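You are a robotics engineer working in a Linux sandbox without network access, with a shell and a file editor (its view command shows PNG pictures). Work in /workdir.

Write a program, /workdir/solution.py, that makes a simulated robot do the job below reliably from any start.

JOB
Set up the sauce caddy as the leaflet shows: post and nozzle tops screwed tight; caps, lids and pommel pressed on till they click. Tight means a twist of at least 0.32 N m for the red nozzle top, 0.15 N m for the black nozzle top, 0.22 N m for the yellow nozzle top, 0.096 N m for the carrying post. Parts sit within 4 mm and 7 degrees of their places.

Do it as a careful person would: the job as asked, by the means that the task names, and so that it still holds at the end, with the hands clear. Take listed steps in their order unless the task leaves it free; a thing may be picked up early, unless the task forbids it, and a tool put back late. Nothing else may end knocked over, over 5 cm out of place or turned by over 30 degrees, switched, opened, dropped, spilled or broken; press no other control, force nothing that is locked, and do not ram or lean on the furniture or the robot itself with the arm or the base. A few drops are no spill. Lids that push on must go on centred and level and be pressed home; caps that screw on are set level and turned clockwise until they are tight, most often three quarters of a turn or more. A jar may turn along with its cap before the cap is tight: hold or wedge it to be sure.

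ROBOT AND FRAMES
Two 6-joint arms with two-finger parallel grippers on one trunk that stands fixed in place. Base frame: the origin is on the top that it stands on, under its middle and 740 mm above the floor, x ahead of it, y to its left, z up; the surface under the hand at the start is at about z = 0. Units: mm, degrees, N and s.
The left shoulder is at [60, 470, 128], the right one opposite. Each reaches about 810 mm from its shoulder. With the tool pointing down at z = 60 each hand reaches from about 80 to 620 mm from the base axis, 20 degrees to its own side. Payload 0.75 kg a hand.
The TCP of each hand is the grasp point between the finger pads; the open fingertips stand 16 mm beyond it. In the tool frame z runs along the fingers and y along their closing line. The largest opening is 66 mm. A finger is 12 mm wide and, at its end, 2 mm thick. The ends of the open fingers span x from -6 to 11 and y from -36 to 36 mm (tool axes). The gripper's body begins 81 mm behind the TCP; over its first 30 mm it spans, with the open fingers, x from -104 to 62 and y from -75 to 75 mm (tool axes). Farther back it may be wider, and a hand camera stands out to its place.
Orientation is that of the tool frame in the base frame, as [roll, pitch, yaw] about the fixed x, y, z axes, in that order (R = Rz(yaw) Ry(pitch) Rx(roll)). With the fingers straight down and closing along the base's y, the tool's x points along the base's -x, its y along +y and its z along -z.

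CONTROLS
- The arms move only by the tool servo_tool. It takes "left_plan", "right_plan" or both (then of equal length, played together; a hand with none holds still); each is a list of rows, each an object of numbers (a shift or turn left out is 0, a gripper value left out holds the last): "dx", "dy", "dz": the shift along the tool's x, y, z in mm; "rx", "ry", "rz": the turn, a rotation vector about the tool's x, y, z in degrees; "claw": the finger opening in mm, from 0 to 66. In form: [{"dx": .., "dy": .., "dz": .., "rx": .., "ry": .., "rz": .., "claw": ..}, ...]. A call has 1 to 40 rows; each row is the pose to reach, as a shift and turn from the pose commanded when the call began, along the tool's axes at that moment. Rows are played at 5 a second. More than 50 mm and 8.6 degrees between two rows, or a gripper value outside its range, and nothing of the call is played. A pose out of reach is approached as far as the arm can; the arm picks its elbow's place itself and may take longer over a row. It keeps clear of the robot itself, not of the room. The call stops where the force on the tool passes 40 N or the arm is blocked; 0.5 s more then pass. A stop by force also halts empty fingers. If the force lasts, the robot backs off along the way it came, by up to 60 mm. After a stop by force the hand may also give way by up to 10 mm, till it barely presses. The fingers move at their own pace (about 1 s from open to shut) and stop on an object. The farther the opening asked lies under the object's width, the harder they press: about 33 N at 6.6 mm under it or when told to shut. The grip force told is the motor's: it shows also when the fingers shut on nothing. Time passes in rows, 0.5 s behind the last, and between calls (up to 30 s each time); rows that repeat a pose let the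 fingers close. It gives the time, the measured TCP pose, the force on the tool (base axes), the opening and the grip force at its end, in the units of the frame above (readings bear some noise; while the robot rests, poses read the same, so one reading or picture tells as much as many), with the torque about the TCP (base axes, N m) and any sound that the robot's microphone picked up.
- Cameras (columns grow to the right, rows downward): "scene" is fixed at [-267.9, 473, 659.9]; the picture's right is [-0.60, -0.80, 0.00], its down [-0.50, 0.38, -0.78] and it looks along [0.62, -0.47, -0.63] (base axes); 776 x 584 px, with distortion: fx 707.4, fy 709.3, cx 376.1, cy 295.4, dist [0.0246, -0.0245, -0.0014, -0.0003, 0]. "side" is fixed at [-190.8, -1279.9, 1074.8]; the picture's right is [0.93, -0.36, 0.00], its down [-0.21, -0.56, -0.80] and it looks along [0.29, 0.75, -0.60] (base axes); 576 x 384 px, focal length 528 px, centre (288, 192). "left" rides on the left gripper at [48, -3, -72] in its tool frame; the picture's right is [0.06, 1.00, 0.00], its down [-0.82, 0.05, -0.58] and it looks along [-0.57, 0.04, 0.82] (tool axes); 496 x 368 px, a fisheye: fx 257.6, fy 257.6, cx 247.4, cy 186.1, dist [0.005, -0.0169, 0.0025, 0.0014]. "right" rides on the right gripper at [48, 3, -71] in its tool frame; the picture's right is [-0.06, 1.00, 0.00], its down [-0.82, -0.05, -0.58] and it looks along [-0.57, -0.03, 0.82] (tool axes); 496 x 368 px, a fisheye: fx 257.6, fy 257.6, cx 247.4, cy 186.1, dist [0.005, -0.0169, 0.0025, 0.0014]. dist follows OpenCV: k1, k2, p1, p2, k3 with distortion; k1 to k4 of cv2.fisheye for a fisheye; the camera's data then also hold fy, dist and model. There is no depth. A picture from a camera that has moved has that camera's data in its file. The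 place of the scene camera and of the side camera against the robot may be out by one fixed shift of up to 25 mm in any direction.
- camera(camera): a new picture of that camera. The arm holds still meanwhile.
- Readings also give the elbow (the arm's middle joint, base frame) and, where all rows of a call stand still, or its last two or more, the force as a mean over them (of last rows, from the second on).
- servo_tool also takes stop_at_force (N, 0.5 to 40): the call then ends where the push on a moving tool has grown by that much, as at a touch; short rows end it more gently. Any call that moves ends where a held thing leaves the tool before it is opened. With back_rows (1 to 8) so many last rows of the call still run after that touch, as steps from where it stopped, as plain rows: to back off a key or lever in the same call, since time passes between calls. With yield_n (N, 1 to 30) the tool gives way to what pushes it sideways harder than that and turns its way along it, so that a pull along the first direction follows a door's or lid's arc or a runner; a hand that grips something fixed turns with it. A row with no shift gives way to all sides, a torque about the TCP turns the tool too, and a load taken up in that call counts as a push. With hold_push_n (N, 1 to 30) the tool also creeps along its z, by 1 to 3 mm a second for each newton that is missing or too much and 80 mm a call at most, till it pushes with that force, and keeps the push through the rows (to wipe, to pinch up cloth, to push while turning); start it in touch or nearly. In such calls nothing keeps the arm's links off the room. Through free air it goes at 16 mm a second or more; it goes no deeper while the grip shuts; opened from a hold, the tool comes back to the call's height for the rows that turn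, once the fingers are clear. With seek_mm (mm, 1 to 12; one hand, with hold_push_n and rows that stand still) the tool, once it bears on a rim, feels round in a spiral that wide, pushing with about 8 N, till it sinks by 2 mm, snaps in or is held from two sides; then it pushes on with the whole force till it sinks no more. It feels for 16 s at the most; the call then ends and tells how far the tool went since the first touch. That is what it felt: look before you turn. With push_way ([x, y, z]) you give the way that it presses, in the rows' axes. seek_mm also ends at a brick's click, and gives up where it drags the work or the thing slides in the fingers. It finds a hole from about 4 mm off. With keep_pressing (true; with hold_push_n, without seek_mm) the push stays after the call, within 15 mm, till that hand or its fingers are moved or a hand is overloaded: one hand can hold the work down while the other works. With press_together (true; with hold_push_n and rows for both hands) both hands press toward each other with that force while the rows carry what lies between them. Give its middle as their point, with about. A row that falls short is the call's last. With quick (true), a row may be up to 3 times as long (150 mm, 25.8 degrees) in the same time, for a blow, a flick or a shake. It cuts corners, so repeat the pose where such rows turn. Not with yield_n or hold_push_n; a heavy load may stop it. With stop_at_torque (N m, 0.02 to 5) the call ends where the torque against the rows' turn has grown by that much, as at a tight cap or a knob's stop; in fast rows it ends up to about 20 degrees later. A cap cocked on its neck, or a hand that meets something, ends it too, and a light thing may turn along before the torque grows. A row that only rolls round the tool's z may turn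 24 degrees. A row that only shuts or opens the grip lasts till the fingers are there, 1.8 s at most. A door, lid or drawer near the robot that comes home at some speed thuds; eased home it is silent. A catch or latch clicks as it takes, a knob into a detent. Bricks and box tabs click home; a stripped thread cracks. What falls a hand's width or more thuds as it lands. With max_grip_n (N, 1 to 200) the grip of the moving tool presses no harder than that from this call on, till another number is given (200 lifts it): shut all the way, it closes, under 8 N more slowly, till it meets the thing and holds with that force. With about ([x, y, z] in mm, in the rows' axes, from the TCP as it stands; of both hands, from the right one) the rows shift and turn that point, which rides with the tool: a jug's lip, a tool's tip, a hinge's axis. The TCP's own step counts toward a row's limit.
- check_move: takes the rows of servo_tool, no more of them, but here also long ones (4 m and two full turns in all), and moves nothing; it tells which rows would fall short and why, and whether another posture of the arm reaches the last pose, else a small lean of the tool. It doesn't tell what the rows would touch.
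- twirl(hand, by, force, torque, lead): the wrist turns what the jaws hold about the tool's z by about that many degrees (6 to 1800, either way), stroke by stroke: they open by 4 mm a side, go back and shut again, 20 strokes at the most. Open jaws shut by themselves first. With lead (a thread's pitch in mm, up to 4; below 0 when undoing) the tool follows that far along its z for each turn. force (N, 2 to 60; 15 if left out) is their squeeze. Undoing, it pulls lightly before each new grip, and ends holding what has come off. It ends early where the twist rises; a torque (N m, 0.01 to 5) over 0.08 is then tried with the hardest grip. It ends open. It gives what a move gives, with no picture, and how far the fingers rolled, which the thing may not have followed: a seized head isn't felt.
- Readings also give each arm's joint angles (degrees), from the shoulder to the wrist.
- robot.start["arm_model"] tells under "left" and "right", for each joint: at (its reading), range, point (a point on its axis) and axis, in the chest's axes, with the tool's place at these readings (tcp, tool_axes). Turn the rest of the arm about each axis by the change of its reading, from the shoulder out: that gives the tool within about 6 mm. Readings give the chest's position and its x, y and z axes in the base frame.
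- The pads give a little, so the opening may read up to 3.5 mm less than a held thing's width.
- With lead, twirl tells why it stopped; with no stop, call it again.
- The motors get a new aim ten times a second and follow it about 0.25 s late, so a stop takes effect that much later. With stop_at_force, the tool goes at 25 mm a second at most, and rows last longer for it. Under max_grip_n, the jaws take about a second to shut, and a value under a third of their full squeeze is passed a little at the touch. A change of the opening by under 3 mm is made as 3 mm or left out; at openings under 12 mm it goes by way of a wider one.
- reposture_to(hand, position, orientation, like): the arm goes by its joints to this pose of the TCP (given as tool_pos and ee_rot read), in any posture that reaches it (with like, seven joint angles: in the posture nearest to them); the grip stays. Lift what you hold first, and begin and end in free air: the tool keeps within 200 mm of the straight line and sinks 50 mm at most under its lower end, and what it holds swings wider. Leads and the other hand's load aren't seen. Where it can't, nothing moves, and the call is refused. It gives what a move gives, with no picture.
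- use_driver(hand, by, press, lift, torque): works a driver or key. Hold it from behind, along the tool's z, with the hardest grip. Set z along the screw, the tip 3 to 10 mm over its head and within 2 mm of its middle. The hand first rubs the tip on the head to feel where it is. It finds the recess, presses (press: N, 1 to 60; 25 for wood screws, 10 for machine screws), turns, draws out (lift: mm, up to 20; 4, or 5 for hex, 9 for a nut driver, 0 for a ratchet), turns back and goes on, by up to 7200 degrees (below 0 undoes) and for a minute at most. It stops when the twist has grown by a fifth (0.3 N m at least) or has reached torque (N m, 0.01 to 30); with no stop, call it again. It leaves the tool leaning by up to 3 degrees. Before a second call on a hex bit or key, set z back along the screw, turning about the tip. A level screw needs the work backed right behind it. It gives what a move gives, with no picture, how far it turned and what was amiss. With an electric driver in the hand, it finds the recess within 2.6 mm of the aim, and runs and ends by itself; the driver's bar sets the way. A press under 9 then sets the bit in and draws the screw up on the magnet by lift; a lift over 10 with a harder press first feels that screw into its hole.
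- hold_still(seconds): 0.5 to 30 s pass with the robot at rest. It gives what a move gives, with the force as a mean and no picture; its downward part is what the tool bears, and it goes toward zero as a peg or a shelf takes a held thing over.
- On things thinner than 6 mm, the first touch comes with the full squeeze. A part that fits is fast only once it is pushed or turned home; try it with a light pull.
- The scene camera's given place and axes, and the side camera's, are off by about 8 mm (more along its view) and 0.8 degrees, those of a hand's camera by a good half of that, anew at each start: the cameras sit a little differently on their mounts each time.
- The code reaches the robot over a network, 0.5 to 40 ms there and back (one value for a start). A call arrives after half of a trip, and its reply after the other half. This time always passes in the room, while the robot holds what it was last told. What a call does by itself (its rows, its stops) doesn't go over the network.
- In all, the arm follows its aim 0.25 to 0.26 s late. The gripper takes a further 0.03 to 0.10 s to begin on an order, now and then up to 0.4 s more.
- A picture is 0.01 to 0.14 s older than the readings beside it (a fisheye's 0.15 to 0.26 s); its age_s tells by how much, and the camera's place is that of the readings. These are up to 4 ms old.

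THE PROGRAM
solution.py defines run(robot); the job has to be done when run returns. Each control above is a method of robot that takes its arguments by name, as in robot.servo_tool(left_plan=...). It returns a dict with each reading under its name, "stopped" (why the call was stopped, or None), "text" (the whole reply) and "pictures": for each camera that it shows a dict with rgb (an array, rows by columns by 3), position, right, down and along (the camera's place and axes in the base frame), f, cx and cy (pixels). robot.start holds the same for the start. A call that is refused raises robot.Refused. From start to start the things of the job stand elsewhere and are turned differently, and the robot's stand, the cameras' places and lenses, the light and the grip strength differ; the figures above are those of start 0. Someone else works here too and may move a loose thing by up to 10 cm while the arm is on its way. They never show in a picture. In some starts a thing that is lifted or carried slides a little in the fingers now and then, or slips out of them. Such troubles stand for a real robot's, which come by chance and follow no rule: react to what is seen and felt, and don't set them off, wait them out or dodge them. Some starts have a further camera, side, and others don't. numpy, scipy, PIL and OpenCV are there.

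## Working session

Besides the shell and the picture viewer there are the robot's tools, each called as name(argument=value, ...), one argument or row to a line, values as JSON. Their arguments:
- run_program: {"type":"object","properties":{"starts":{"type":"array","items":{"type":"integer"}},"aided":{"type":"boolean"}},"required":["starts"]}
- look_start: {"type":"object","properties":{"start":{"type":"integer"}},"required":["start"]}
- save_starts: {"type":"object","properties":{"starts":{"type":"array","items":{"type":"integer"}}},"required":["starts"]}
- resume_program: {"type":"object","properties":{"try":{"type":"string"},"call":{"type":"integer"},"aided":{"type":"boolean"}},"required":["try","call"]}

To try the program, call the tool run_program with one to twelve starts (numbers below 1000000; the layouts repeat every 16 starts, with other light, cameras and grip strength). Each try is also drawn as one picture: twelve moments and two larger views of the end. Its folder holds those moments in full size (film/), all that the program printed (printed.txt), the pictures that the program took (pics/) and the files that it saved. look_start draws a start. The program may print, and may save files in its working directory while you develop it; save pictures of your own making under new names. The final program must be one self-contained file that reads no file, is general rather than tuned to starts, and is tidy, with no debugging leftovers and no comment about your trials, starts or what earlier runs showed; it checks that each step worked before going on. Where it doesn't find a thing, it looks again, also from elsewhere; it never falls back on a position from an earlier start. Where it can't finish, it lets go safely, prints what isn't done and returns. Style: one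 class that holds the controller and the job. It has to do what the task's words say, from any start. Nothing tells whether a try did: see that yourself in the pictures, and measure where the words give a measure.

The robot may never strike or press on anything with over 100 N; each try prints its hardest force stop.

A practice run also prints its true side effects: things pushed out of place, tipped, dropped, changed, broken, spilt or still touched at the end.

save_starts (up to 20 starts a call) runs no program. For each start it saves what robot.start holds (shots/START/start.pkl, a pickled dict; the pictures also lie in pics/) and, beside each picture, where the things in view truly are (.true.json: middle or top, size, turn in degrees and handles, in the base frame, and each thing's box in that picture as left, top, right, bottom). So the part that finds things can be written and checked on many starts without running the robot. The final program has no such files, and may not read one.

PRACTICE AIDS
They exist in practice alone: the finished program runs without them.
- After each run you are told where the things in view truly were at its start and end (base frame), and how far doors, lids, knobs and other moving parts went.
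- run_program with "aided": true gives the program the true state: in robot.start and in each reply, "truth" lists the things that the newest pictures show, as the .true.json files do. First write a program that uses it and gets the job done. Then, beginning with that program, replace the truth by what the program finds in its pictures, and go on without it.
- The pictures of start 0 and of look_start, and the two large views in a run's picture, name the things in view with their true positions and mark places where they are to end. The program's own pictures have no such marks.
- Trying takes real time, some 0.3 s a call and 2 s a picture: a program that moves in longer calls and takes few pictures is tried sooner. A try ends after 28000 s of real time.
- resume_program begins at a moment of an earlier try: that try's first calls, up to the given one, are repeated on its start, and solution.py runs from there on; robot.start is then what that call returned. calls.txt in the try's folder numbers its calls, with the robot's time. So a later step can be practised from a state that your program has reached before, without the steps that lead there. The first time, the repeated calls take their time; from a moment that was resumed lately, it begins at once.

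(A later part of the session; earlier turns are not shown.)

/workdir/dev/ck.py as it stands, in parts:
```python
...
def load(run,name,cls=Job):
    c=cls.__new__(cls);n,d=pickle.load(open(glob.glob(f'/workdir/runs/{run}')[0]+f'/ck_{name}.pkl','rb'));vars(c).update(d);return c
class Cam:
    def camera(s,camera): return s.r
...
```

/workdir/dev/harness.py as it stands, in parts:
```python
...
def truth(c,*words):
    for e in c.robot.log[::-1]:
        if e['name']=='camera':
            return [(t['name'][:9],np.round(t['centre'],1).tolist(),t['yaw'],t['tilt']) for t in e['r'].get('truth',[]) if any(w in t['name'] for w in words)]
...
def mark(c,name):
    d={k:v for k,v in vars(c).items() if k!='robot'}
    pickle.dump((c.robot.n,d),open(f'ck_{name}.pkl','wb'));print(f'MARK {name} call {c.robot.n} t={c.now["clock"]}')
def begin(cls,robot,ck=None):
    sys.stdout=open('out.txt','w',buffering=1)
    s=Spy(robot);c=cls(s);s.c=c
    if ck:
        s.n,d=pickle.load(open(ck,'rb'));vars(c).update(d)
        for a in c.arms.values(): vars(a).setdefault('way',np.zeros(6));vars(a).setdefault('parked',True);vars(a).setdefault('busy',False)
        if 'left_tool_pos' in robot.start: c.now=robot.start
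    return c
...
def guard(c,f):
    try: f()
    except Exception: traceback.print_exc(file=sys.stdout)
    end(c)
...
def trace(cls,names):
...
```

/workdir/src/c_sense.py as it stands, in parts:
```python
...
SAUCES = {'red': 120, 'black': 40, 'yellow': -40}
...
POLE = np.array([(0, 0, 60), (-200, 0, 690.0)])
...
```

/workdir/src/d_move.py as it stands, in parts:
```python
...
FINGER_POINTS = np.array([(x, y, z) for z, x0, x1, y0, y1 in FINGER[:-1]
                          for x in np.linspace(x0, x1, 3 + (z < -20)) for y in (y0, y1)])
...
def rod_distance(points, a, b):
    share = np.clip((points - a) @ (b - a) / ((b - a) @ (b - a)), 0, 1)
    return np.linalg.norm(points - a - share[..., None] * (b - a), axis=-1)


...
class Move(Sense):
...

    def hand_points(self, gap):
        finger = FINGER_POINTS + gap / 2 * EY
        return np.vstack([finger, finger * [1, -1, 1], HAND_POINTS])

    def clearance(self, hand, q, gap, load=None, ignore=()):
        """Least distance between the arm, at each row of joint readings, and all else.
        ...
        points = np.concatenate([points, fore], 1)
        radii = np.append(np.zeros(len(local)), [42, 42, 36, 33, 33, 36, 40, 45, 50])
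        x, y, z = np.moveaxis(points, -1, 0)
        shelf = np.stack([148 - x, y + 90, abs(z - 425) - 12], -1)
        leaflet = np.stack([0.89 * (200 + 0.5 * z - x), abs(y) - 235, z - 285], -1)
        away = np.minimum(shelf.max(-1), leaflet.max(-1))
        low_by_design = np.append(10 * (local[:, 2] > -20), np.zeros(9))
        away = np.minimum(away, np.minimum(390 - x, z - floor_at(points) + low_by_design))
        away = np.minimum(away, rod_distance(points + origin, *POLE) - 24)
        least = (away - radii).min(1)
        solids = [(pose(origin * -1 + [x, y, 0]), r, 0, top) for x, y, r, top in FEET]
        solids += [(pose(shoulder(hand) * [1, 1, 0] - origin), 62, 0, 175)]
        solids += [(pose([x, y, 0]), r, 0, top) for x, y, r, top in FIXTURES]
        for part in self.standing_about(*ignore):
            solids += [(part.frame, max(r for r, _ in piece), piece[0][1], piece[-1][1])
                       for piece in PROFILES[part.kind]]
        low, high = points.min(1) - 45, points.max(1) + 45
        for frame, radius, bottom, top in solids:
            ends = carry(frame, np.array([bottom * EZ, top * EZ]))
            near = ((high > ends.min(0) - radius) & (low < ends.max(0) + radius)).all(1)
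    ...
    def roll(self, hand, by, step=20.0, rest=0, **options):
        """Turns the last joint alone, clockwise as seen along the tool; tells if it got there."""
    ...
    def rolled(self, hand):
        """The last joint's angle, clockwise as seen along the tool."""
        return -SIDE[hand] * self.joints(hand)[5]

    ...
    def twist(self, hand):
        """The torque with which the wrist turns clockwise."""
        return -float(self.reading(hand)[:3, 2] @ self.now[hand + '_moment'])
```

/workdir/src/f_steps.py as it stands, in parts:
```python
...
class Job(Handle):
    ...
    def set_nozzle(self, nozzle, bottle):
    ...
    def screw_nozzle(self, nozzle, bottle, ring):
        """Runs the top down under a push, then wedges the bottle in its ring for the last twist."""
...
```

```bash
cd /workdir; cat dev/harness.py dev/ck.py dev/v1.py dev/w1.py; ls runs/030_start0; cat runs/030_start0/out.txt | tail -60
```

```text
import sys,pickle,time,os,traceback,copy
import numpy as np
np.set_printoptions(suppress=True,linewidth=170,precision=1)
def snapshot(c):
    return dict(parts={k:(p.frame,p.in_hand,p.done) for k,p in c.parts.items()},arms={h:(a.model.copy(),a.held and a.held.name) for h,a in c.arms.items()},gains=dict(c.gains),by=[f.name for f in traceback.extract_stack() if '/src/' in f.filename or 'solution' in f.filename])
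def truth(c,*words):
    for e in c.robot.log[::-1]:
        if e['name']=='camera':
            return [(t['name'][:9],np.round(t['centre'],1).tolist(),t['yaw'],t['tilt']) for t in e['r'].get('truth',[]) if any(w in t['name'] for w in words)]
class Spy:
    "robot wrapper that logs"
    def __init__(s,r,n=0): s.r=r;s.start=r.start;s.Refused=r.Refused;s.log=[];s.n=n;s.c=None
    def __getattr__(s,name):
        f=getattr(s.r,name)
        def g(**k):
            r=f(**k);s.n+=1
            s.log.append(dict(n=s.n,name=name,k=k,r=r,last=s.c.now if s.c is not None and name=='camera' else None,state=snapshot(s.c) if s.c is not None and name=='camera' else None))
            t=[l for l in r['text'].split('\n') if not l.startswith(('left_','right_','chest','clock','stops so')) and 'joints allow' not in l] if name!='camera' else []
            if t: print(f'   [{s.n} {name}]',' | '.join(t)[:420])
            return r
        return g
def mark(c,name):
    d={k:v for k,v in vars(c).items() if k!='robot'}
    pickle.dump((c.robot.n,d),open(f'ck_{name}.pkl','wb'));print(f'MARK {name} call {c.robot.n} t={c.now["clock"]}')
def begin(cls,robot,ck=None):
    sys.stdout=open('out.txt','w',buffering=1)
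    s=Spy(robot);c=cls(s);s.c=c
    if ck:
        s.n,d=pickle.load(open(ck,'rb'));vars(c).update(d)
        for a in c.arms.values(): vars(a).setdefault('way',np.zeros(6));vars(a).setdefault('parked',True);vars(a).setdefault('busy',False)
        if 'left_tool_pos' in robot.start: c.now=robot.start
    return c
def end(c): pickle.dump(dict(start=c.robot.start,log=c.robot.log),open('log.pkl','wb'));mark(c,'end')
def guard(c,f):
    try: f()
    except Exception: traceback.print_exc(file=sys.stdout)
    end(c)
def st(c,h,tag=''):
    M=c.tool(h);print(tag,h[0],'tcp',M[:3,3],'z',(M[:3,2]*57.3).round(1)[:2],'gap',c.gap(h),'grip',c.now[h+'_grip_force'],'F',c.now[h+'_force'],'M',c.now[h+'_moment'],'t',c.now['clock'])
def sideview(c,h,target,dist,yaws,leans,minclear=6):
    "tool pose whose camera has target ~18 deg above its axis"
    import e_job as J
    best=None
    for l in leans:
        for y in yaws:
            R=J.facing(y,l);T=J.pose(np.array(target,float)-R@(c.arms[h].mount[:3,3]+dist*J.unit(np.array([-.25,0,1]))),R)
            q=c.joints_for(h,T)
            if J.joint_room(q)>0 and c.clearance(h,q[None],66)[0]>minclear: print('sideview',y,l);return T

def short(v):
    from types import SimpleNamespace as N
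    if isinstance(v,N): return getattr(v,'name',None) or ('view' if hasattr(v,'rgb') else '{'+' '.join(f'{k}={short(x)}' for k,x in vars(v).items())+'}')
    if isinstance(v,np.ndarray):
        if v.shape==(4,4): return f'<{v[:3,3]} z{(v[:3,2]*57.3).round(1)}>'
        return str(v.round(2)) if v.size<10 else f'arr{v.shape}'
    if isinstance(v,(tuple,list)): return '('+','.join(short(x) for x in v[:6])+')'
    if isinstance(v,float): return f'{v:.2f}'
    return str(v)
def trace(cls,names):
    "subclass that prints calls and results"
    class T(cls): pass
    depth=[0]
    def wrap(n):
        f=getattr(cls,n)
        def g(s,*a,**k):
            pre='  '*depth[0];depth[0]+=1;n0=s.robot.n
            big=n in('take','lower','wind','screw','press','survey','seat','stand_in_ring')
            if big: print(pre+f'>{n}',*[short(x) for x in a],f'[{n0}] t={s.now["clock"]}')
            try: r=f(s,*a,**k)
            except Exception as e: print(pre+f'!{n}',*[short(x) for x in a][:1],repr(e),f'[{s.robot.n}]');raise
            finally: depth[0]-=1
            extra=''
            for x in a:
                if hasattr(x,'kind') and n in('refit','take','inspect','find'): extra=short(x.frame)
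            if n=='check_hold': extra=short(s.arms[a[0]].held.in_hand)
            if n=='look': r_=f'agree {r.agree}'
            else: r_=short(r)
            print(pre+f'{n}',*[short(x) for x in a][:1],'->',r_,extra,f'[{s.robot.n}]')
            return r
        setattr(T,n,g)
    for n in names.split():
        if hasattr(cls,n): wrap(n)
    return T
import sys,pickle,glob,time;sys.path[:0]=['/workdir/src']
from f_steps import *
from u1 import dots,save,sheet,STUD
np.set_printoptions(suppress=True,linewidth=170,precision=1)
def load(run,name,cls=Job):
    c=cls.__new__(cls);n,d=pickle.load(open(glob.glob(f'/workdir/runs/{run}')[0]+f'/ck_{name}.pkl','rb'));vars(c).update(d);return c
class Cam:
    def camera(s,camera): return s.r
def views(run,c,which=None):
    "views of a run's log, placed with c's calibration"
    D=pickle.load(open(f'/workdir/runs/{run}/log.pkl','rb'));c.robot=Cam();V=[];now=c.now
    for e in D['log']:
        if e['name']=='camera' and e['k']['camera'] in SIDE:
            c.robot.r=e['r'];c.now=e['last'];v=c.snap(e['k']['camera']);c.place_view(v);v.n=e['n'];v.state=e.get('state');v.now=e['last'];v.truth=e['r'].get('truth');v.gain=c.gains[v.hand];V.append(v)
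    c.now=now;return V
def fixt():
    return [lathe((r,top-.01),(r,top))+[x,y,0] for x,y,r,top in FIXTURES]
def draw(v,B,k=1.6,step=5,im=None,col=(255,0,255)):
    return dots(v,np.vstack([outline(v,b,step)[0] for b in B]),k,im,col)
def show(ims,cols=2): save('/workdir/tmp/a.png',sheet(ims,cols))
def zoom(v,X,half=30,k=8,B=(),step=3):
    u=project(v,np.array(X,float)[None])[0];A=np.array([[k,0,-(u[0]-half)*k],[0,k,-(u[1]-half)*k]])
    im=cv2.warpAffine(v.rgb,A,(int(2*half*k),)*2,flags=cv2.INTER_CUBIC)
    for b in B:
        for p in (project(v,outline(v,b,step)[0])-u+half)*k:
            if abs(p).max()<5000: cv2.circle(im,(int(p[0]*16),int(p[1]*16)),16,(255,0,255),-1,cv2.LINE_AA,4)
    return im

def restore(c,v):
    "puts c into the state at view v"
    for k,(f,i,d) in v.state['parts'].items(): p=c.parts[k];p.frame,p.in_hand,p.done=f,i,d
    for h,(m,n) in v.state['arms'].items(): c.arms[h].held=n and c.parts[n];c.arms[h].model=m.copy()
    c.now=v.now;c.place_view(v);v.gain=v.state['gains'][v.hand]
from u1 import *
from PIL import Image
import sys
def pics(run,names,k=1.3,cols=3):
    ims=[cv2.resize(np.array(Image.open(f).convert('RGB')),None,fx=k,fy=k,interpolation=cv2.INTER_CUBIC) for f in names]
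    save('../tmp/a.png',sheet(ims,cols))
if __name__=='__main__':
    run=sys.argv[1];fs=sorted(glob.glob(f'../runs/{run}/pics/*.png'));fs=[f for f in fs if '/000_' not in f]
    a,b=int(sys.argv[2]),int(sys.argv[3]) if len(sys.argv)>3 else None
    fs=fs[a:b];print([f.split('/')[-1] for f in fs]);pics(run,fs,1.3 if len(fs)>4 else 1.6,3 if len(fs)>4 else 2)
from ck import *
import sys,re
def frames(run):
    "part poses by call number from the trace"
    out={}
    for l in open(f'/workdir/runs/{run}/out.txt'):
        m=re.search(r'(refit|check_hold|inspect) (.*?) -> .*<\[(.*?)\] z\[(.*?)\]> \[(\d+)\]',l)
        if m:
            z=unit(np.array(m[4].split(),float));out[int(m[5])]=(m[1],m[2],pose(np.array(m[3].split(),float),upright(z)))
    return out
if __name__=='__main__':
    run=sys.argv[1];ns=[int(a) for a in sys.argv[2:]];c=load(run,'end');F=frames(run);ims=[];kind='bottle'
    for v in views(run,c):
        if v.n in F and F[v.n][0]!='check_hold': kind=F[v.n][1].split()[-1]
        if v.n in ns:
            B=[TRAY,PLATE]+fixt()
            if v.n in F: B+=[carry(v.tool@F[v.n][2] if F[v.n][0]=='check_hold' else F[v.n][2],b) for b in BODIES[kind]]
            im=draw(v,B,1.3 if len(ns)>4 else 1.9);cv2.putText(im,str(v.n),(5,20),0,.7,(255,255,255),2);ims.append(im)
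    show(ims,3 if len(ns)>4 else 2)
calls.txt
ck_end.pkl
ck_yellow.pkl
ck_yellowset.pkl
film
film.png
log.pkl
out.txt
pics
printed.txt
solution.py
    refit yellow nozzle -> 0.96 <[-148.9   -5.1   -0. ] z[-0.   0.  57.3]> [195]
  shift yellow nozzle -> None  [195]
  >take yellow nozzle right <[ 0.4  0.2 18.5] z[ -0.    0.  -57.3]> [195] t=281.1
    refit yellow nozzle -> 0.95 <[-148.8   -5.6    0.1] z[-0.  -0.  57.3]> [198]
    refit yellow nozzle -> 0.76 <[-150.1   -6.8   -0.3] z[-0.  -0.  57.3]> [201]
  take yellow nozzle -> None <[-150.1   -6.8   -0.3] z[-0.  -0.  57.3]> [204]
fetch yellow nozzle -> (right,<[ 49.2 -39.9 117.1] z[-0.   0.  57.3]>)  [204]
>lower right <[ 49.2 -39.9 117.1] z[-0.   0.  57.3]> 12 8.50 1.50 yellow bottle [204] t=294.4
  check_hold right -> 0.99 <[-1.4 -0.1 16.6] z[ -0.1   0.  -57.3]> [206]
  sight yellow bottle -> 0.86  [206]
   entered [-0.2 -1.2  5.3]
lower right -> <[ 47.7 -39.5 133.7] z[  0.1   0.  -57.3]>  [211]
   down [-0.  -1.1  5.2]
MARK yellowset call 213 t=305.7
  reach_round yellow nozzle -> right  [215]
  wedging right -> ([-0.5 -0.9  0. ],<[ -0.5   0.1 120.5] z[  0.    0.  -57.3]>)  [215]
  stroke right -> True  [223]
  stroke right -> True  [233]
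  stroke right -> True  [243]
   cant 11.602087626100461 [-0.9 -1.  -0.8]
   cant 12.310048775123544 [-0.9 -0.5 -0.9]
   twists [ 0. 46. 42.]
   after [-1.8 -1.2 -0.9]
  sight yellow bottle -> 0.66  [259]
  sight yellow nozzle -> 0.65  [259]
screw_nozzle yellow nozzle -> None  [259]
[('yellow sq', [328.0, -94.0, 72.0], -1.0, 0), ('yellow no', [328.0, -94.0, 138.0], 48.0, 0)]
MARK yellow call 259 t=379.0
  >take black nozzle left <[-0.4  1.6 18.4] z[  3.1 -11.5 -56. ]> [259] t=379.0
    refit black nozzle -> 0.88 <[-72.  279.3   9.1] z[-0.   0.  57.3]> [262]
    refit black nozzle -> 0.72 <[-72.6 279.1   8.6] z[-0.   0.  57.3]> [264]
   [266 servo_tool] left hand out of reach, approached as far as the arm can: row 1 (row 1: the arm can't take that pose from this posture; short by 0.0 mm and 6.0 degrees)
  !take black nozzle Trouble('the fingers missed the black nozzle') [266]
!fetch black nozzle Trouble('the fingers missed the black nozzle') [266]
Traceback (most recent call last):
  File "/workdir/dev/harness.py", line 35, in guard
    try: f()
         ~^^
  File "solution.py", line 10, in f
    c.set_nozzle(p,b);mark(c,col+'set')
    ~~~~~~~~~~~~^^^^^
  File "/workdir/src/f_steps.py", line 132, in set_nozzle
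    hand, goal = self.fetch(nozzle, bottle.frame[:3, 3] + SEAT['nozzle'] * EZ, LEANS)
                 ~~~~~~~~~~^^^^^^^^^^^^^^^^^^^^^^^^^^^^^^^^^^^^^^^^^^^^^^^^^^^^^^^^^^
  File "/workdir/dev/harness.py", line 69, in g
    try: r=f(s,*a,**k)
           ~^^^^^^^^^^
  File "/workdir/src/e_job.py", line 270, in fetch
    self.take(part, way.hand, way.grip)
    ~~~~~~~~~^^^^^^^^^^^^^^^^^^^^^^^^^^
  File "/workdir/dev/harness.py", line 69, in g
    try: r=f(s,*a,**k)
           ~^^^^^^^^^^
  File "/workdir/src/e_job.py", line 239, in take
    self.grip(hand, part)
    ~~~~~~~~~^^^^^^^^^^^^
  File "/workdir/src/e_job.py", line 224, in grip
    raise Trouble(f'the fingers missed the {part.name}')
d_move.Trouble: the fingers missed the black nozzle
MARK end call 266 t=398.1
```

```bash
cd /workdir/dev; cat > y1.py <<'E'
from ck import *
D=pickle.load(open(f'/workdir/runs/{sys.argv[1]}/log.pkl','rb'))
a,b=int(sys.argv[2]),int(sys.argv[3])
for e in D['log']:
    if a<=e['n']<=b and e['name']!='camera':
        r=e['r'];k=e['k']
        h='left' if 'left_plan' in k or k.get('hand')=='left' else 'right'
        p=k.get(h+'_plan',[{}])
        print(e['n'],e['name'],h[0],len(p),{x:round(y,1) for x,y in p[-1].items()},{x:y for x,y in k.items() if 'plan' not in x},'q',r[h+'_joint angles'],'gap',r[h+'_finger_gap'],'F',r[h+'_force'],'M',r[h+'_moment'],r['clock'])
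E
python y1.py 030_start0 236 266; python - <<'E'
import pickle
D=pickle.load(open('/workdir/runs/030_start0/log.pkl','rb'))
print(D['log'][-2]['r']['text'])
import pprint
s=pickle.load(open('/workdir/shots/0/start.pkl','rb'))
pprint.pprint(s['arm_model']['left'],width=200)
E
```

```text
236 servo_tool r 1 {'dx': 1.2, 'dy': 2.3, 'dz': -10.1, 'rx': 1.1, 'ry': 1.5, 'rz': 0.7} {} q [53.8, 21.5, 0.0, 77.8, 2.1, 81.3, -144.3] gap 52.0 F [8.9, 11.3, 0.3] M [-0.17, 0.17, 0.01] 346.1
237 servo_tool r 1 {'dx': -0.3, 'dy': 2.0, 'dz': -0.7, 'rx': 0.4, 'ry': 0.3, 'rz': -0.1} {} q [53.6, 20.9, 0.0, 78.4, 2.1, 80.8, -144.4] gap 52.0 F [8.5, 14.0, 1.4] M [-0.24, 0.21, -0.04] 346.8
238 servo_tool r 1 {'dx': 0.9, 'dy': 1.6, 'dz': 12.3, 'rx': -1.0, 'ry': -1.1, 'rz': -0.1} {} q [53.3, 20.8, 0.0, 79.3, 2.1, 80.0, -144.8] gap 52.0 F [2.8, 4.9, 3.7] M [-0.21, 0.23, 0.0] 347.5
239 servo_tool r 1 {'dx': -0.4, 'dy': -4.7, 'dz': -6.4, 'rx': 0.2, 'ry': 0.2, 'rz': -0.1} {} q [53.4, 20.8, 0.0, 78.5, 2.1, 80.9, -144.7] gap 52.0 F [-6.6, -9.8, -4.3] M [0.3, -0.14, 0.02] 348.2
240 servo_tool r 2 {'dx': 0.0, 'dy': 0.0, 'dz': 0.0, 'rx': 0.0, 'ry': 0.0, 'rz': 0.0} {'max_grip_n': 200} q [53.5, 20.8, 0.0, 78.3, 2.1, 81.0, -144.6] gap 38.5 F [-5.7, -8.5, 0.3] M [0.16, -0.05, 0.01] 349.8
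241 servo_tool r 1 {'dx': -4.1, 'dy': 3.7, 'dz': 15.8, 'rx': -1.5, 'ry': -2.0, 'rz': -0.0} {} q [53.5, 20.9, 0.0, 78.3, 2.1, 81.0, -144.6] gap 38.5 F [-0.8, -1.4, 14.3] M [0.0, -0.15, 0.03] 350.6
242 servo_tool r 25 {'rz': 289.6} {'stop_at_torque': 0.15} q [53.8, 21.0, 0.0, 78.4, 2.1, 81.1, 143.6] gap 38.5 F [1.2, 2.4, 13.3] M [-0.01, -0.16, 0.17] 358.5
243 servo_tool r 1 {'dx': 3.1, 'dy': -0.5, 'dz': -12.7, 'rx': -1.1, 'ry': 1.4, 'rz': -1.7} {} q [53.8, 21.0, 0.0, 78.4, 2.2, 81.1, 143.8] gap 38.5 F [2.1, 2.6, 6.4] M [-0.02, 0.04, 0.0] 359.2
244 servo_tool r 2 {'dx': 0.0, 'dy': 0.0, 'dz': 0.0, 'rx': 0.0, 'ry': 0.0, 'rz': 0.0} {} q [53.8, 21.0, 0.0, 78.5, 2.2, 81.1, 143.7] gap 51.5 F [2.0, 1.8, 2.8] M [0.02, 0.05, 0.0] 360.3
245 servo_tool r 11 {'rz': -256.2} {} q [53.8, 21.0, 0.0, 78.4, 2.0, 81.3, -112.0] gap 51.5 F [-0.7, -1.1, 1.2] M [-0.13, 0.17, -0.01] 363.0
246 servo_tool r 1 {'dx': 1.8, 'dy': 0.0, 'dz': -8.3, 'rx': 1.6, 'ry': 0.4, 'rz': 0.6} {} q [53.5, 21.0, 0.0, 78.7, 2.3, 80.6, -112.5] gap 51.5 F [9.7, 13.2, 1.1] M [-0.33, 0.14, 0.03] 363.7
247 servo_tool r 1 {'dx': 1.8, 'dy': -3.2, 'dz': -2.8, 'rx': 0.5, 'ry': 0.7, 'rz': 0.3} {} q [53.5, 20.9, 0.0, 78.4, 1.9, 80.6, -112.0] gap 51.5 F [0.5, -0.2, -4.4] M [0.08, 0.0, -0.03] 364.5
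248 servo_tool r 1 {'dx': -2.6, 'dy': 3.6, 'dz': 15.4, 'rx': -1.9, 'ry': -1.2, 'rz': -0.3} {} q [53.6, 20.9, 0.0, 79.0, 2.3, 80.4, -112.4] gap 51.5 F [1.4, 2.3, 4.2] M [-0.11, -0.04, -0.04] 365.2
249 servo_tool r 2 {'dx': 0.0, 'dy': 0.0, 'dz': 0.0, 'rx': 0.0, 'ry': 0.0, 'rz': 0.0} {'max_grip_n': 200} q [53.6, 20.9, 0.0, 79.0, 2.3, 80.4, -112.4] gap 38.5 F [-1.1, -3.9, 2.5] M [0.19, -0.13, 0.0] 366.6
250 servo_tool r 5 {'dx': -4.4, 'dy': 22.1, 'dz': -11.1, 'rx': 12.6, 'ry': 3.9, 'rz': 0.2} {} q [52.8, 9.3, 0.0, 96.4, 3.4, 62.7, -114.1] gap 38.5 F [10.9, 14.8, -0.2] M [-0.74, 0.14, 0.1] 368.1
251 servo_tool r 2 {'dx': 0.6, 'dy': 15.5, 'dz': 12.9, 'rx': -3.6, 'ry': -0.5, 'rz': 0.1} {} q [52.8, 8.9, 0.0, 97.0, 3.4, 62.2, -114.9] gap 38.5 F [12.8, 19.6, 7.1] M [0.57, -0.26, 0.19] 369.0
252 servo_tool r 2 {'dx': -0.4, 'dy': 1.5, 'dz': -0.0, 'rx': 0.7, 'ry': 0.2, 'rz': 0.1} {} q [52.8, 8.4, 0.0, 97.8, 3.4, 61.4, -114.9] gap 38.5 F [12.3, 20.0, 8.0] M [0.16, -0.21, 0.25] 369.9
253 servo_tool r 5 {'rz': 6.0} {} q [52.8, 8.3, 0.0, 97.9, 3.5, 61.4, -110.5] gap 38.2 F [8.8, 16.2, 8.3] M [0.46, -0.41, 0.43] 371.4
254 servo_tool r 4 {'rz': 3.0} {} q [52.8, 8.2, 0.0, 98.0, 3.5, 61.4, -107.8] gap 38.2 F [9.3, 16.3, 7.7] M [0.5, -0.32, 0.41] 372.7
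255 servo_tool r 6 {'dx': -1.8, 'dy': -39.9, 'dz': -5.6, 'rx': -9.8, 'ry': -1.7, 'rz': -3.5} {} q [53.8, 20.8, 0.0, 78.6, 1.9, 80.9, -106.2] gap 38.2 F [-7.8, -9.6, -2.9] M [0.28, -0.05, -0.04] 374.4
256 servo_tool r 2 {'dx': 0.7, 'dy': 2.0, 'dz': 7.7, 'rx': -0.3, 'ry': -0.4, 'rz': 0.1} {} q [53.6, 21.2, 0.0, 78.6, 2.1, 80.7, -106.4] gap 38.2 F [3.3, 4.2, 10.1] M [-0.55, 0.31, 0.02] 375.4
257 servo_tool r 2 {'dx': 0.0, 'dy': 0.0, 'dz': 0.0, 'rx': 0.0, 'ry': 0.0, 'rz': 0.0} {} q [53.5, 21.2, 0.0, 78.6, 2.1, 80.6, -106.4] gap 62.1 F [0.7, 1.1, 0.5] M [0.23, -0.13, 0.0] 377.5
258 servo_tool r 5 {'dx': -4.0, 'dy': -0.5, 'dz': -55.7, 'rx': 1.7, 'ry': 0.4, 'rz': -0.5} {} q [53.6, 20.2, 0.0, 72.2, 2.1, 88.2, -106.2] gap 62.1 F [1.6, 1.5, -6.9] M [0.3, -0.17, -0.03] 379.0
260 servo_tool r 26 {'dx': -21.1, 'dy': 222.1, 'dz': -108.6, 'rx': -0.3, 'ry': 0.5, 'rz': 158.5} {} q [42.8, -21.4, 0.0, 99.8, 2.4, 101.1, 41.4] gap 62.1 F [6.4, 5.3, 5.0] M [0.25, -0.25, -0.01] 385.3
261 servo_tool l 14 {'dx': 23.5, 'dy': -68.0, 'dz': 228.9, 'rx': 7.0, 'ry': -9.9, 'rz': 74.8} {} q [55.0, -13.1, 0.0, 138.0, 5.7, 44.1, -27.9] gap 61.9 F [1.5, -1.0, 4.9] M [0.33, 0.17, -0.1] 388.6
263 servo_tool l 4 {'dx': -0.0, 'dy': -2.4, 'dz': 40.6, 'rx': 0.1, 'ry': -0.1, 'rz': 0.1} {} q [56.4, -5.8, 0.0, 140.4, 6.6, 34.3, -28.1] gap 61.9 F [0.4, 0.4, 6.1] M [0.28, 0.12, -0.13] 390.1
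265 servo_tool l 2 {'dx': 0.0, 'dy': 0.0, 'dz': 0.0, 'rx': 0.0, 'ry': 0.0, 'rz': 0.0} {'max_grip_n': 200} q [57.6, -5.9, 0.0, 140.6, 6.9, 34.6, -30.0] gap 43.7 F [-5.1, 3.0, 14.9] M [0.58, -0.11, -0.33] 395.9
266 servo_tool l 2 {'dx': 0.0, 'dy': 0.0, 'dz': 0.0, 'rx': 0.0, 'ry': 0.0, 'rz': 0.0} {} q [57.3, -6.0, 0.0, 140.6, 7.4, 34.7, -33.3] gap 61.9 F [1.0, 0.0, 0.9] M [0.1, 0.11, -0.02] 398.1
clock: 395.9
left_tool_pos: [198.2, 226.7, 26.2]
left_ee_rot: [179.0, 11.6, 97.6]
left_force: [-5.1, 3.0, 14.9]
left_mean force: [-5.1, 1.92, 14.91]
left_moment: [0.58, -0.11, -0.33]
left_finger_gap: 43.7
left_grip_force: 32.9
left_joint angles: [57.6, -5.9, 0.0, 140.6, 6.9, 34.6, -30.0]
left_elbow: [75.0, 445.9, 433.0]
right_tool_pos: [230.6, -300.9, 289.6]
right_ee_rot: [178.0, -1.3, -178.2]
right_force: [3.0, 3.2, 2.1]
right_mean force: [3.91, 4.15, 2.57]
right_moment: [0.1, -0.13, -0.01]
right_finger_gap: 62.1
right_grip_force: 0.0
right_joint angles: [42.7, -21.6, 0.0, 100.0, 2.4, 101.2, 41.4]
right_elbow: [20.0, -507.0, 429.1]
left joints allow a turn about the tool's z of: [140.0, -200.0]
chest position: [0.2, 0.0, 128.1]
chest axes: [[1.0, 0.0, 0.0001], [0.0, 1.0, 0.0001], [-0.0001, -0.0001, 1.0]]
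{'at': [49.49, 2.52, 0.0, 75.86, -0.02, 102.44, 49.35],
 'axis': [[0.0, 0.0, -1.0], [0.7603, 0.6495, 0.0], [0.0, 0.0, 0.0], [0.7603, 0.6495, 0.0], [-0.6362, 0.7448, -0.2014], [0.7603, 0.6496, 0.0004], [0.009, -0.0111, 0.9999]],
 'point': [[60.0, 470.0, -48.0], [60.0, 470.0, 0.0], [60.0, 470.0, 0.0], [107.2, 414.7, 297.1], [234.5, 265.8, 337.4], [298.1, 191.3, 357.6], [297.1, 192.5, 252.8]],
 'range': [[-175.0, 175.0], [-104.0, 70.0], [0.0, 0.0], [2.0, 178.0], [-175.0, 175.0], [-105.0, 126.0], [-175.0, 175.0]],
 'slides': [False, False, False, False, False, False, False],
 'tcp': [296.4, 193.5, 157.8],
 'tool_axes': [[-1.0, 0.0017, 0.0083], [0.0018, 0.9999, 0.0111], [-0.0082, 0.0111, -0.9999]]}
```

```bash
cd /workdir/dev; python w1.py 030_start0 262 264; ls ../runs/030_start0/film
```

```text
00_262s.png
01_277s.png
02_277s.png
03_292s.png
04_307s.png
05_326s.png
06_326s.png
07_345s.png
08_364s.png
09_385s.png
10_385s.png
11_398s.png
```

View /workdir/tmp/a.png

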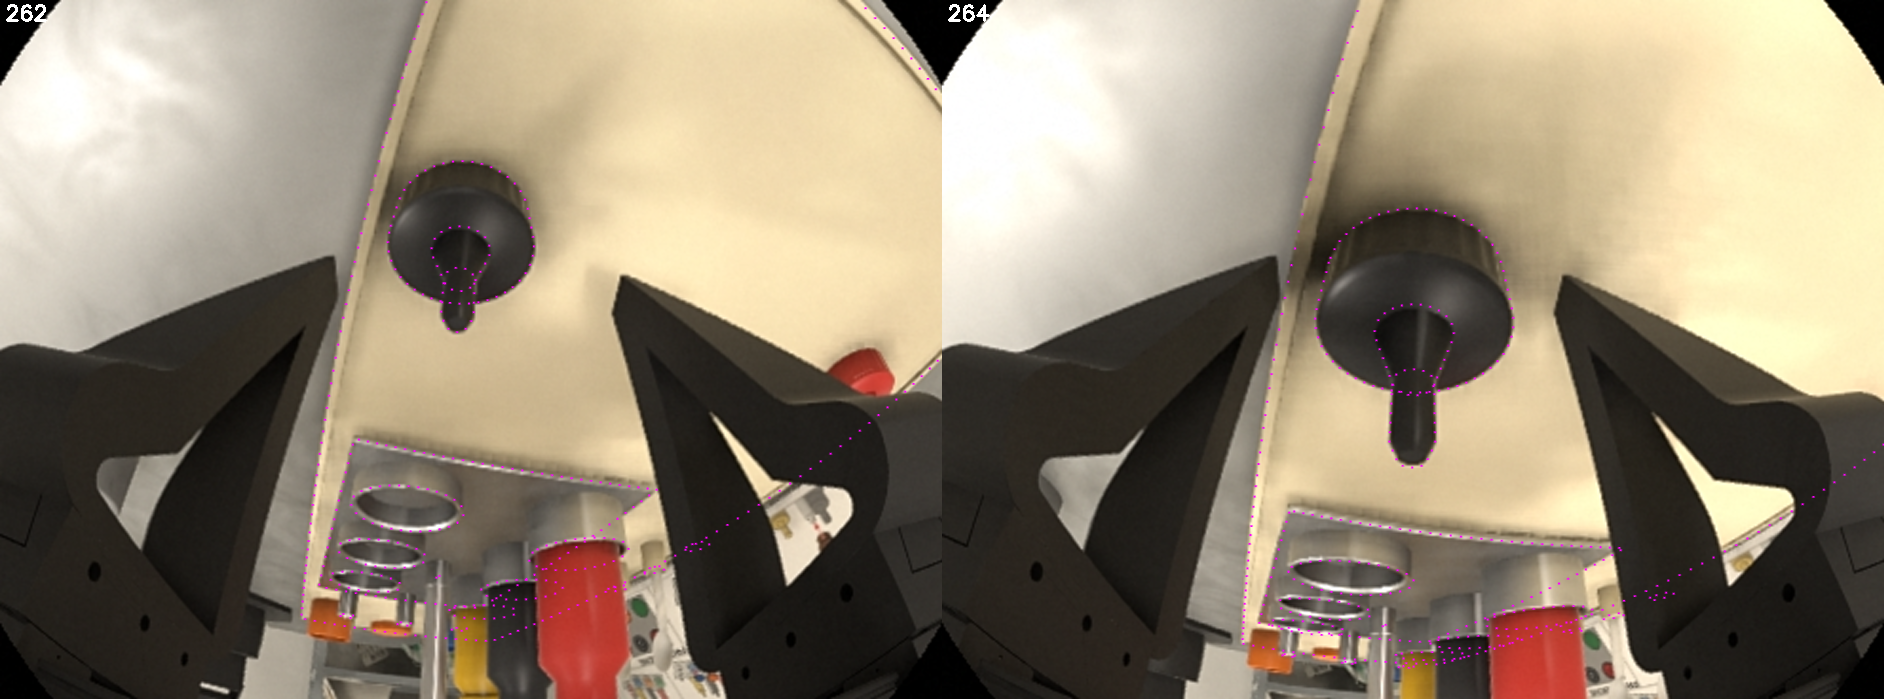

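View /workdir/runs/030_start0/film.png

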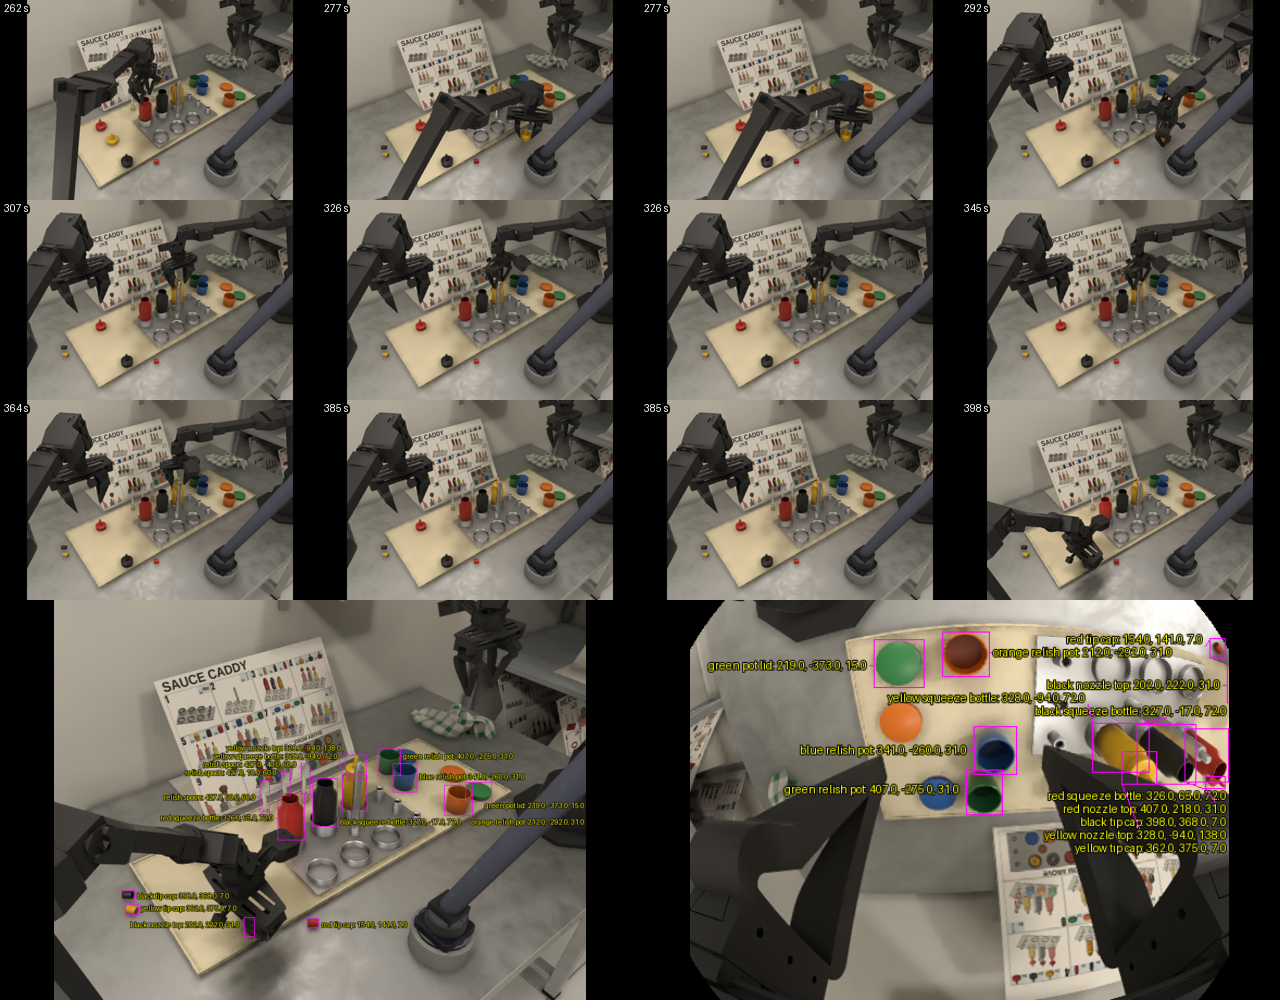

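```bash
cd /workdir
python - <<'E'
import re
p='/workdir/src/d_move.py';s=open(p).read()
s=s.replace("""        away = np.minimum(away, rod_distance(points + origin, *POLE) - 24)
""","""        away = np.minimum(away, rod_distance(points + origin, *POLE) - 24)
        outside = np.maximum(TRAY[0, :2] - points[..., :2], points[..., :2] - TRAY[-1, :2]).max(-1)
        away = np.minimum(away, np.hypot(np.maximum(abs(outside + 2.5) - 2.5, 0), np.maximum(z - 12, 0)))
""")
s=s.replace("""    def hand_points(self, gap):
        finger = FINGER_POINTS + gap / 2 * EY
""","""    def hand_points(self, gap):
        finger = np.vstack([FINGER_POINTS + gap / 2 * EY, FINGER_POINTS[:6] + max(gap / 2 - 9, 0) * EY])
""")
open(p,'w').write(s)
E
cat > solution.py <<'E'
import sys; sys.path[:0]=['/workdir/src','/workdir/dev']
from f_steps import *
from harness import *
class X(Job):
    def tr(s,hand,tag):
        s.robot.camera(camera=hand);t={x[0]:x for x in truth(s,s.col+' sq',s.col+' noz')}
        a=list(t.values())
        print(tag,'twist %.2f j6 %.1f'%(s.twist(hand),s.rolled(hand)),a, (a[0][2]-a[1][2])%360 if len(a)==2 else None)
    def stroke(s,hand,*a):
        r=Job.stroke(s,hand,*a);s.tr(hand,'stroke');return r
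    def tighten(s,hand,part,steps):
        s.tr(hand,'wedged')
        for k in range(14):
            s.roll(hand,3,3,rest=3);s.tr(hand,'step')
        return True
def run(robot):
    c=begin(trace(X,'take refit check_hold hand_over fetch shift lower sight wedging reach_round screw_nozzle'),robot,'/workdir/runs/030_start0/ck_yellowset.pkl')
    def f():
        for col in ('yellow','black'):
            c.col=col
            p,b=c.parts[col+' nozzle'],c.parts[col+' bottle']
            if col!='yellow': c.set_nozzle(p,b);mark(c,col+'set')
            c.screw_nozzle(p,b,np.array([50,SAUCES[col],PLATE_TOP]));print(truth(c,col+' sq',col+' noz'));mark(c,col)
    guard(c,f)
E
```

```text
(no output)
```

resume_program(
  try="030_start0",
  call=213,
  aided=true,
)

```text
start 0: the program ran to its end; ended at 505 s after 181 calls; force stops 0; side effects: none; picture: runs/031_start0/film.png
truly, at the start (base frame, mm): red squeeze bottle middle [328.0, 292.0, 66.0], turned -123.0 degrees; black squeeze bottle middle [392.0, 144.0, 66.0], turned 97.0 degrees; yellow squeeze bottle middle [133.0, 331.0, 57.0], turned -159.0 degrees; green relish pot middle [407.0, -275.0, 31.0], turned -90.0 degrees; relish spoon middle [427.0, 60.0, 60.0], turned -90.0 degrees; orange relish pot middle [212.0, -292.0, 31.0], turned -44.0 degrees; relish spoon middle [427.0, 10.0, 60.0], turned -90.0 degrees; blue relish pot middle [341.0, -260.0, 31.0], turned -5.0 degrees; relish spoon middle [427.0, -40.0, 60.0], turned -90.0 degrees; red nozzle top middle [407.0, 218.0, 31.0], turned -90.0 degrees; red tip cap middle [154.0, 141.0, 7.0], turned 59.0 degrees; black nozzle top middle [205.0, 224.0, 31.0], turned 33.0 degrees; black tip cap middle [398.0, 368.0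, 7.0], turned -128.0 degrees; yellow nozzle top middle [317.0, 218.0, 31.0], turned -90.0 degrees; yellow tip cap middle [362.0, 375.0, 7.0], turned 38.0 degrees; green pot lid middle [219.0, -373.0, 15.0], turned -177.0 degrees
truly, at the end (base frame, mm): red squeeze bottle middle [324.0, 62.0, 72.0], turned -154.0 degrees; black squeeze bottle middle [324.0, -18.0, 72.0], turned 41.0 degrees; yellow squeeze bottle middle [325.0, -97.0, 72.0], turned 146.0 degrees; green relish pot middle [407.0, -275.0, 31.0], turned -90.0 degrees; relish spoon middle [427.0, 60.0, 60.0], turned -90.0 degrees; orange relish pot middle [212.0, -292.0, 31.0], turned -44.0 degrees; relish spoon middle [427.0, 10.0, 60.0], turned -90.0 degrees; blue relish pot middle [341.0, -260.0, 31.0], turned -5.0 degrees; relish spoon middle [427.0, -40.0, 60.0], turned -90.0 degrees; red nozzle top middle [407.0, 218.0, 31.0], turned -90.0 degrees; red tip cap middle [154.0, 141.0, 7.0], turned 59.0 degrees; black nozzle top middle [324.0, -18.0, 138.0], turned -6.0 degrees; black tip cap middle [398.0, 368.0, 7.0], turned -128.0 degrees; yellow nozzle top middle [325.0, -97.0, 138.0], turned -176.0 degrees; yellow tip cap middle [362.0, 375.0, 7.0], turned 38.0 degrees; green pot lid middle [219.0, -373.0, 15.0], turned -177.0 degrees
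```

```bash
cd /workdir; cat runs/031_start0/out.txt | cut -c1-200
```

```text
  reach_round yellow nozzle -> right  [215]
  wedging right -> ([-0.5 -0.9  0. ],<[ -0.5   0.1 120.5] z[  0.    0.  -57.3]>)  [215]
stroke twist 0.01 j6 144.8 [('yellow sq', [326.0, -94.0, 72.0], 152.0, 0), ('yellow no', [326.0, -94.0, 142.0], -94.0, 0)] 246.0
stroke twist -0.04 j6 145.0 [('yellow sq', [324.0, -96.0, 72.0], 146.0, 0), ('yellow no', [324.0, -97.0, 139.0], -23.0, 0)] 169.0
   [237 servo_tool] stopped in row 13 (right hand): the torque grew by the amount asked; the commanded pose is now the measured one
stroke twist 0.04 j6 -8.1 [('yellow sq', [326.0, -96.0, 72.0], 146.0, 1), ('yellow no', [327.0, -95.0, 139.0], -159.0, 1)] 305.0
   cant 12.231991036908328 [-0.6 -2.1  0.7]
   cant 13.379285427688126 [-1.1 -2.   0.9]
wedged twist 0.09 j6 -114.6 [('yellow sq', [320.0, -106.0, 75.0], 149.0, 13), ('yellow no', [311.0, -118.0, 140.0], -158.0, 13)] 307.0
step twist 0.28 j6 -113.1 [('yellow sq', [320.0, -106.0, 75.0], 149.0, 13), ('yellow no', [312.0, -118.0, 140.0], -159.0, 13)] 308.0
step twist 0.31 j6 -110.0 [('yellow sq', [320.0, -106.0, 75.0], 148.0, 13), ('yellow no', [312.0, -119.0, 140.0], -162.0, 13)] 310.0
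step twist 0.36 j6 -107.4 [('yellow sq', [320.0, -106.0, 75.0], 148.0, 13), ('yellow no', [312.0, -119.0, 140.0], -165.0, 13)] 313.0
step twist 0.41 j6 -104.6 [('yellow sq', [320.0, -106.0, 75.0], 148.0, 13), ('yellow no', [312.0, -119.0, 140.0], -167.0, 13)] 315.0
step twist 0.51 j6 -101.8 [('yellow sq', [320.0, -106.0, 76.0], 148.0, 13), ('yellow no', [312.0, -119.0, 140.0], -170.0, 13)] 318.0
step twist 0.43 j6 -98.4 [('yellow sq', [320.0, -107.0, 76.0], 148.0, 13), ('yellow no', [313.0, -120.0, 140.0], -173.0, 13)] 321.0
step twist 0.54 j6 -96.5 [('yellow sq', [320.0, -107.0, 76.0], 148.0, 13), ('yellow no', [313.0, -120.0, 140.0], -175.0, 13)] 323.0
step twist 0.71 j6 -94.6 [('yellow sq', [320.0, -107.0, 76.0], 147.0, 13), ('yellow no', [314.0, -120.0, 140.0], -175.0, 13)] 322.0
step twist 0.78 j6 -91.6 [('yellow sq', [321.0, -107.0, 76.0], 147.0, 13), ('yellow no', [314.0, -121.0, 140.0], -176.0, 13)] 323.0
step twist 0.75 j6 -88.6 [('yellow sq', [321.0, -107.0, 76.0], 147.0, 13), ('yellow no', [314.0, -121.0, 140.0], -176.0, 13)] 323.0
step twist 0.82 j6 -86.1 [('yellow sq', [321.0, -107.0, 76.0], 147.0, 13), ('yellow no', [314.0, -121.0, 141.0], -176.0, 13)] 323.0
step twist 0.90 j6 -83.3 [('yellow sq', [321.0, -107.0, 76.0], 147.0, 14), ('yellow no', [315.0, -122.0, 141.0], -176.0, 14)] 323.0
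step twist 0.84 j6 -80.4 [('yellow sq', [321.0, -108.0, 76.0], 147.0, 14), ('yellow no', [315.0, -122.0, 141.0], -176.0, 14)] 323.0
step twist 0.93 j6 -77.7 [('yellow sq', [321.0, -108.0, 77.0], 147.0, 14), ('yellow no', [315.0, -122.0, 141.0], -176.0, 14)] 323.0
   after [-1.6 -2.5  1.7]
  sight yellow bottle -> 0.49  [280]
  sight yellow nozzle -> 0.60  [280]
screw_nozzle yellow nozzle -> None  [280]
[('yellow sq', [325.0, -97.0, 72.0], 146.0, 0), ('yellow no', [325.0, -97.0, 138.0], -176.0, 0)]
MARK yellow call 280 t=382.4
  hand_over black nozzle -> {cost=16.23 hand=left grip=<[-1.7 -0.  18.4] z[ 11.9   0.  -56. ]> lean=12 goal=<[-180.1  -80.3    0. ] z[ 0.  -0.  57.3]>}  [280]
  >take black nozzle left <[ 2.7 -0.  18.2] z[-11.9   0.  -56. ]> [280] t=382.4
    refit black nozzle -> 0.90 <[-72.2 278.5   9.2] z[-0.  -0.  57.3]> [283]
    refit black nozzle -> 0.83 <[-73.4 278.5   8.6] z[ 0.   0.  57.3]> [285]
  take black nozzle -> None <[-73.4 278.5   8.6] z[ 0.   0.  57.3]> [288]
fetch black nozzle -> (left,<[ 50.8  38.1 117. ] z[ 0.   0.  57.3]>)  [288]
>lower left <[ 50.8  38.1 117. ] z[ 0.   0.  57.3]> 12 8.50 1.50 black bottle [288] t=400.3
  check_hold left -> 0.74 <[-5.2 -0.  18.2] z[  9.   -0.  -56.6]> [290]
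  sight black bottle -> 0.64  [290]
   entered [ 0.2 -0.8  9.4]
  check_hold left -> 0.81 <[-5.2 -0.  18.1] z[  9.   -0.1 -56.6]> [296]
  sight black bottle -> 0.58  [296]
   entered [0.1 0.4 8.9]
  check_hold left -> 0.80 <[-5.1 -0.  17.9] z[  9.1  -0.  -56.6]> [301]
  sight black bottle -> 0.63  [301]
   entered [-0.3 -0.2  9.9]
  check_hold left -> 0.81 <[-5.1 -0.1 17.8] z[  9.1  -0.  -56.6]> [305]
  sight black bottle -> 0.66  [305]
   entered [-0.4  0.1  9.4]
  check_hold left -> 0.80 <[-5.  -0.1 17.6] z[  9.2  -0.  -56.6]> [310]
  sight black bottle -> 0.64  [310]
   entered [0.6 0.6 5.8]
lower left -> <[ 46.6  35.6 135.2] z[ -6.5  -6.5 -56.6]>  [316]
   down [-0.4  0.6  3.7]
MARK blackset call 318 t=428.4
  reach_round black nozzle -> left  [320]
  wedging left -> ([-0.7  0.7  0. ],<[ -0.1  -0.5 120.5] z[  0.    0.  -57.3]>)  [320]
stroke twist -0.05 j6 144.1 [('black squ', [325.0, -16.0, 72.0], 119.0, 0), ('black noz', [325.0, -16.0, 142.0], 149.0, 0)] 330.0
stroke twist -0.07 j6 144.0 [('black squ', [325.0, -16.0, 72.0], 118.0, 0), ('black noz', [325.0, -16.0, 139.0], -139.0, 0)] 257.0
   [348 servo_tool] stopped in row 16 (left hand): the torque grew by the amount asked; the commanded pose is now the measured one
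stroke twist 0.01 j6 25.1 [('black squ', [324.0, -19.0, 81.0], 88.0, 2), ('black noz', [323.0, -17.0, 148.0], 51.0, 2)] 37.0
   cant 13.41232637446484 [-1.4  4.8  1.8]
   cant 15.763327755588838 [-1.1  5.4  2. ]
wedged twist -0.15 j6 44.9 [('black squ', [317.0, -5.0, 81.0], 60.0, 20), ('black noz', [305.0, 14.0, 143.0], 27.0, 20)] 33.0
step twist 0.14 j6 45.8 [('black squ', [317.0, -5.0, 81.0], 59.0, 20), ('black noz', [305.0, 15.0, 143.0], 26.0, 20)] 33.0
step twist 0.30 j6 47.5 [('black squ', [317.0, -5.0, 81.0], 58.0, 20), ('black noz', [305.0, 15.0, 143.0], 25.0, 20)] 33.0
step twist 0.31 j6 50.4 [('black squ', [317.0, -5.0, 81.0], 58.0, 21), ('black noz', [305.0, 16.0, 143.0], 22.0, 20)] 36.0
step twist 0.41 j6 53.0 [('black squ', [317.0, -5.0, 81.0], 57.0, 21), ('black noz', [306.0, 16.0, 143.0], 20.0, 20)] 37.0
step twist 0.34 j6 56.0 [('black squ', [317.0, -4.0, 81.0], 57.0, 21), ('black noz', [306.0, 16.0, 143.0], 17.0, 20)] 40.0
step twist 0.40 j6 59.1 [('black squ', [317.0, -4.0, 81.0], 57.0, 21), ('black noz', [306.0, 16.0, 144.0], 14.0, 20)] 43.0
step twist 0.47 j6 61.3 [('black squ', [317.0, -4.0, 82.0], 57.0, 21), ('black noz', [307.0, 16.0, 144.0], 12.0, 20)] 45.0
step twist 0.77 j6 62.6 [('black squ', [317.0, -4.0, 82.0], 56.0, 21), ('black noz', [306.0, 17.0, 144.0], 11.0, 21)] 45.0
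step twist 0.85 j6 65.3 [('black squ', [317.0, -4.0, 82.0], 55.0, 21), ('black noz', [306.0, 16.0, 144.0], 10.0, 21)] 45.0
step twist 0.77 j6 68.6 [('black squ', [317.0, -4.0, 82.0], 53.0, 21), ('black noz', [306.0, 16.0, 144.0], 8.0, 20)] 45.0
step twist 0.83 j6 71.3 [('black squ', [317.0, -4.0, 83.0], 51.0, 20), ('black noz', [305.0, 16.0, 145.0], 6.0, 20)] 45.0
step twist 0.74 j6 74.3 [('black squ', [316.0, -5.0, 83.0], 49.0, 20), ('black noz', [305.0, 15.0, 146.0], 4.0, 20)] 45.0
step twist 0.77 j6 77.7 [('black squ', [316.0, -5.0, 84.0], 46.0, 20), ('black noz', [304.0, 15.0, 146.0], 0.0, 20)] 46.0
step twist 0.51 j6 82.1 [('black squ', [316.0, -5.0, 84.0], 41.0, 20), ('black noz', [303.0, 14.0, 147.0], -4.0, 20)] 45.0
   after [-2.6  6.   4.4]
  sight black bottle -> 0.65  [394]
  sight black nozzle -> 0.60  [394]
screw_nozzle black nozzle -> None  [394]
[('black squ', [324.0, -18.0, 72.0], 41.0, 0), ('black noz', [324.0, -18.0, 138.0], -6.0, 0)]
MARK black call 394 t=505.5
MARK end call 394 t=505.5
```

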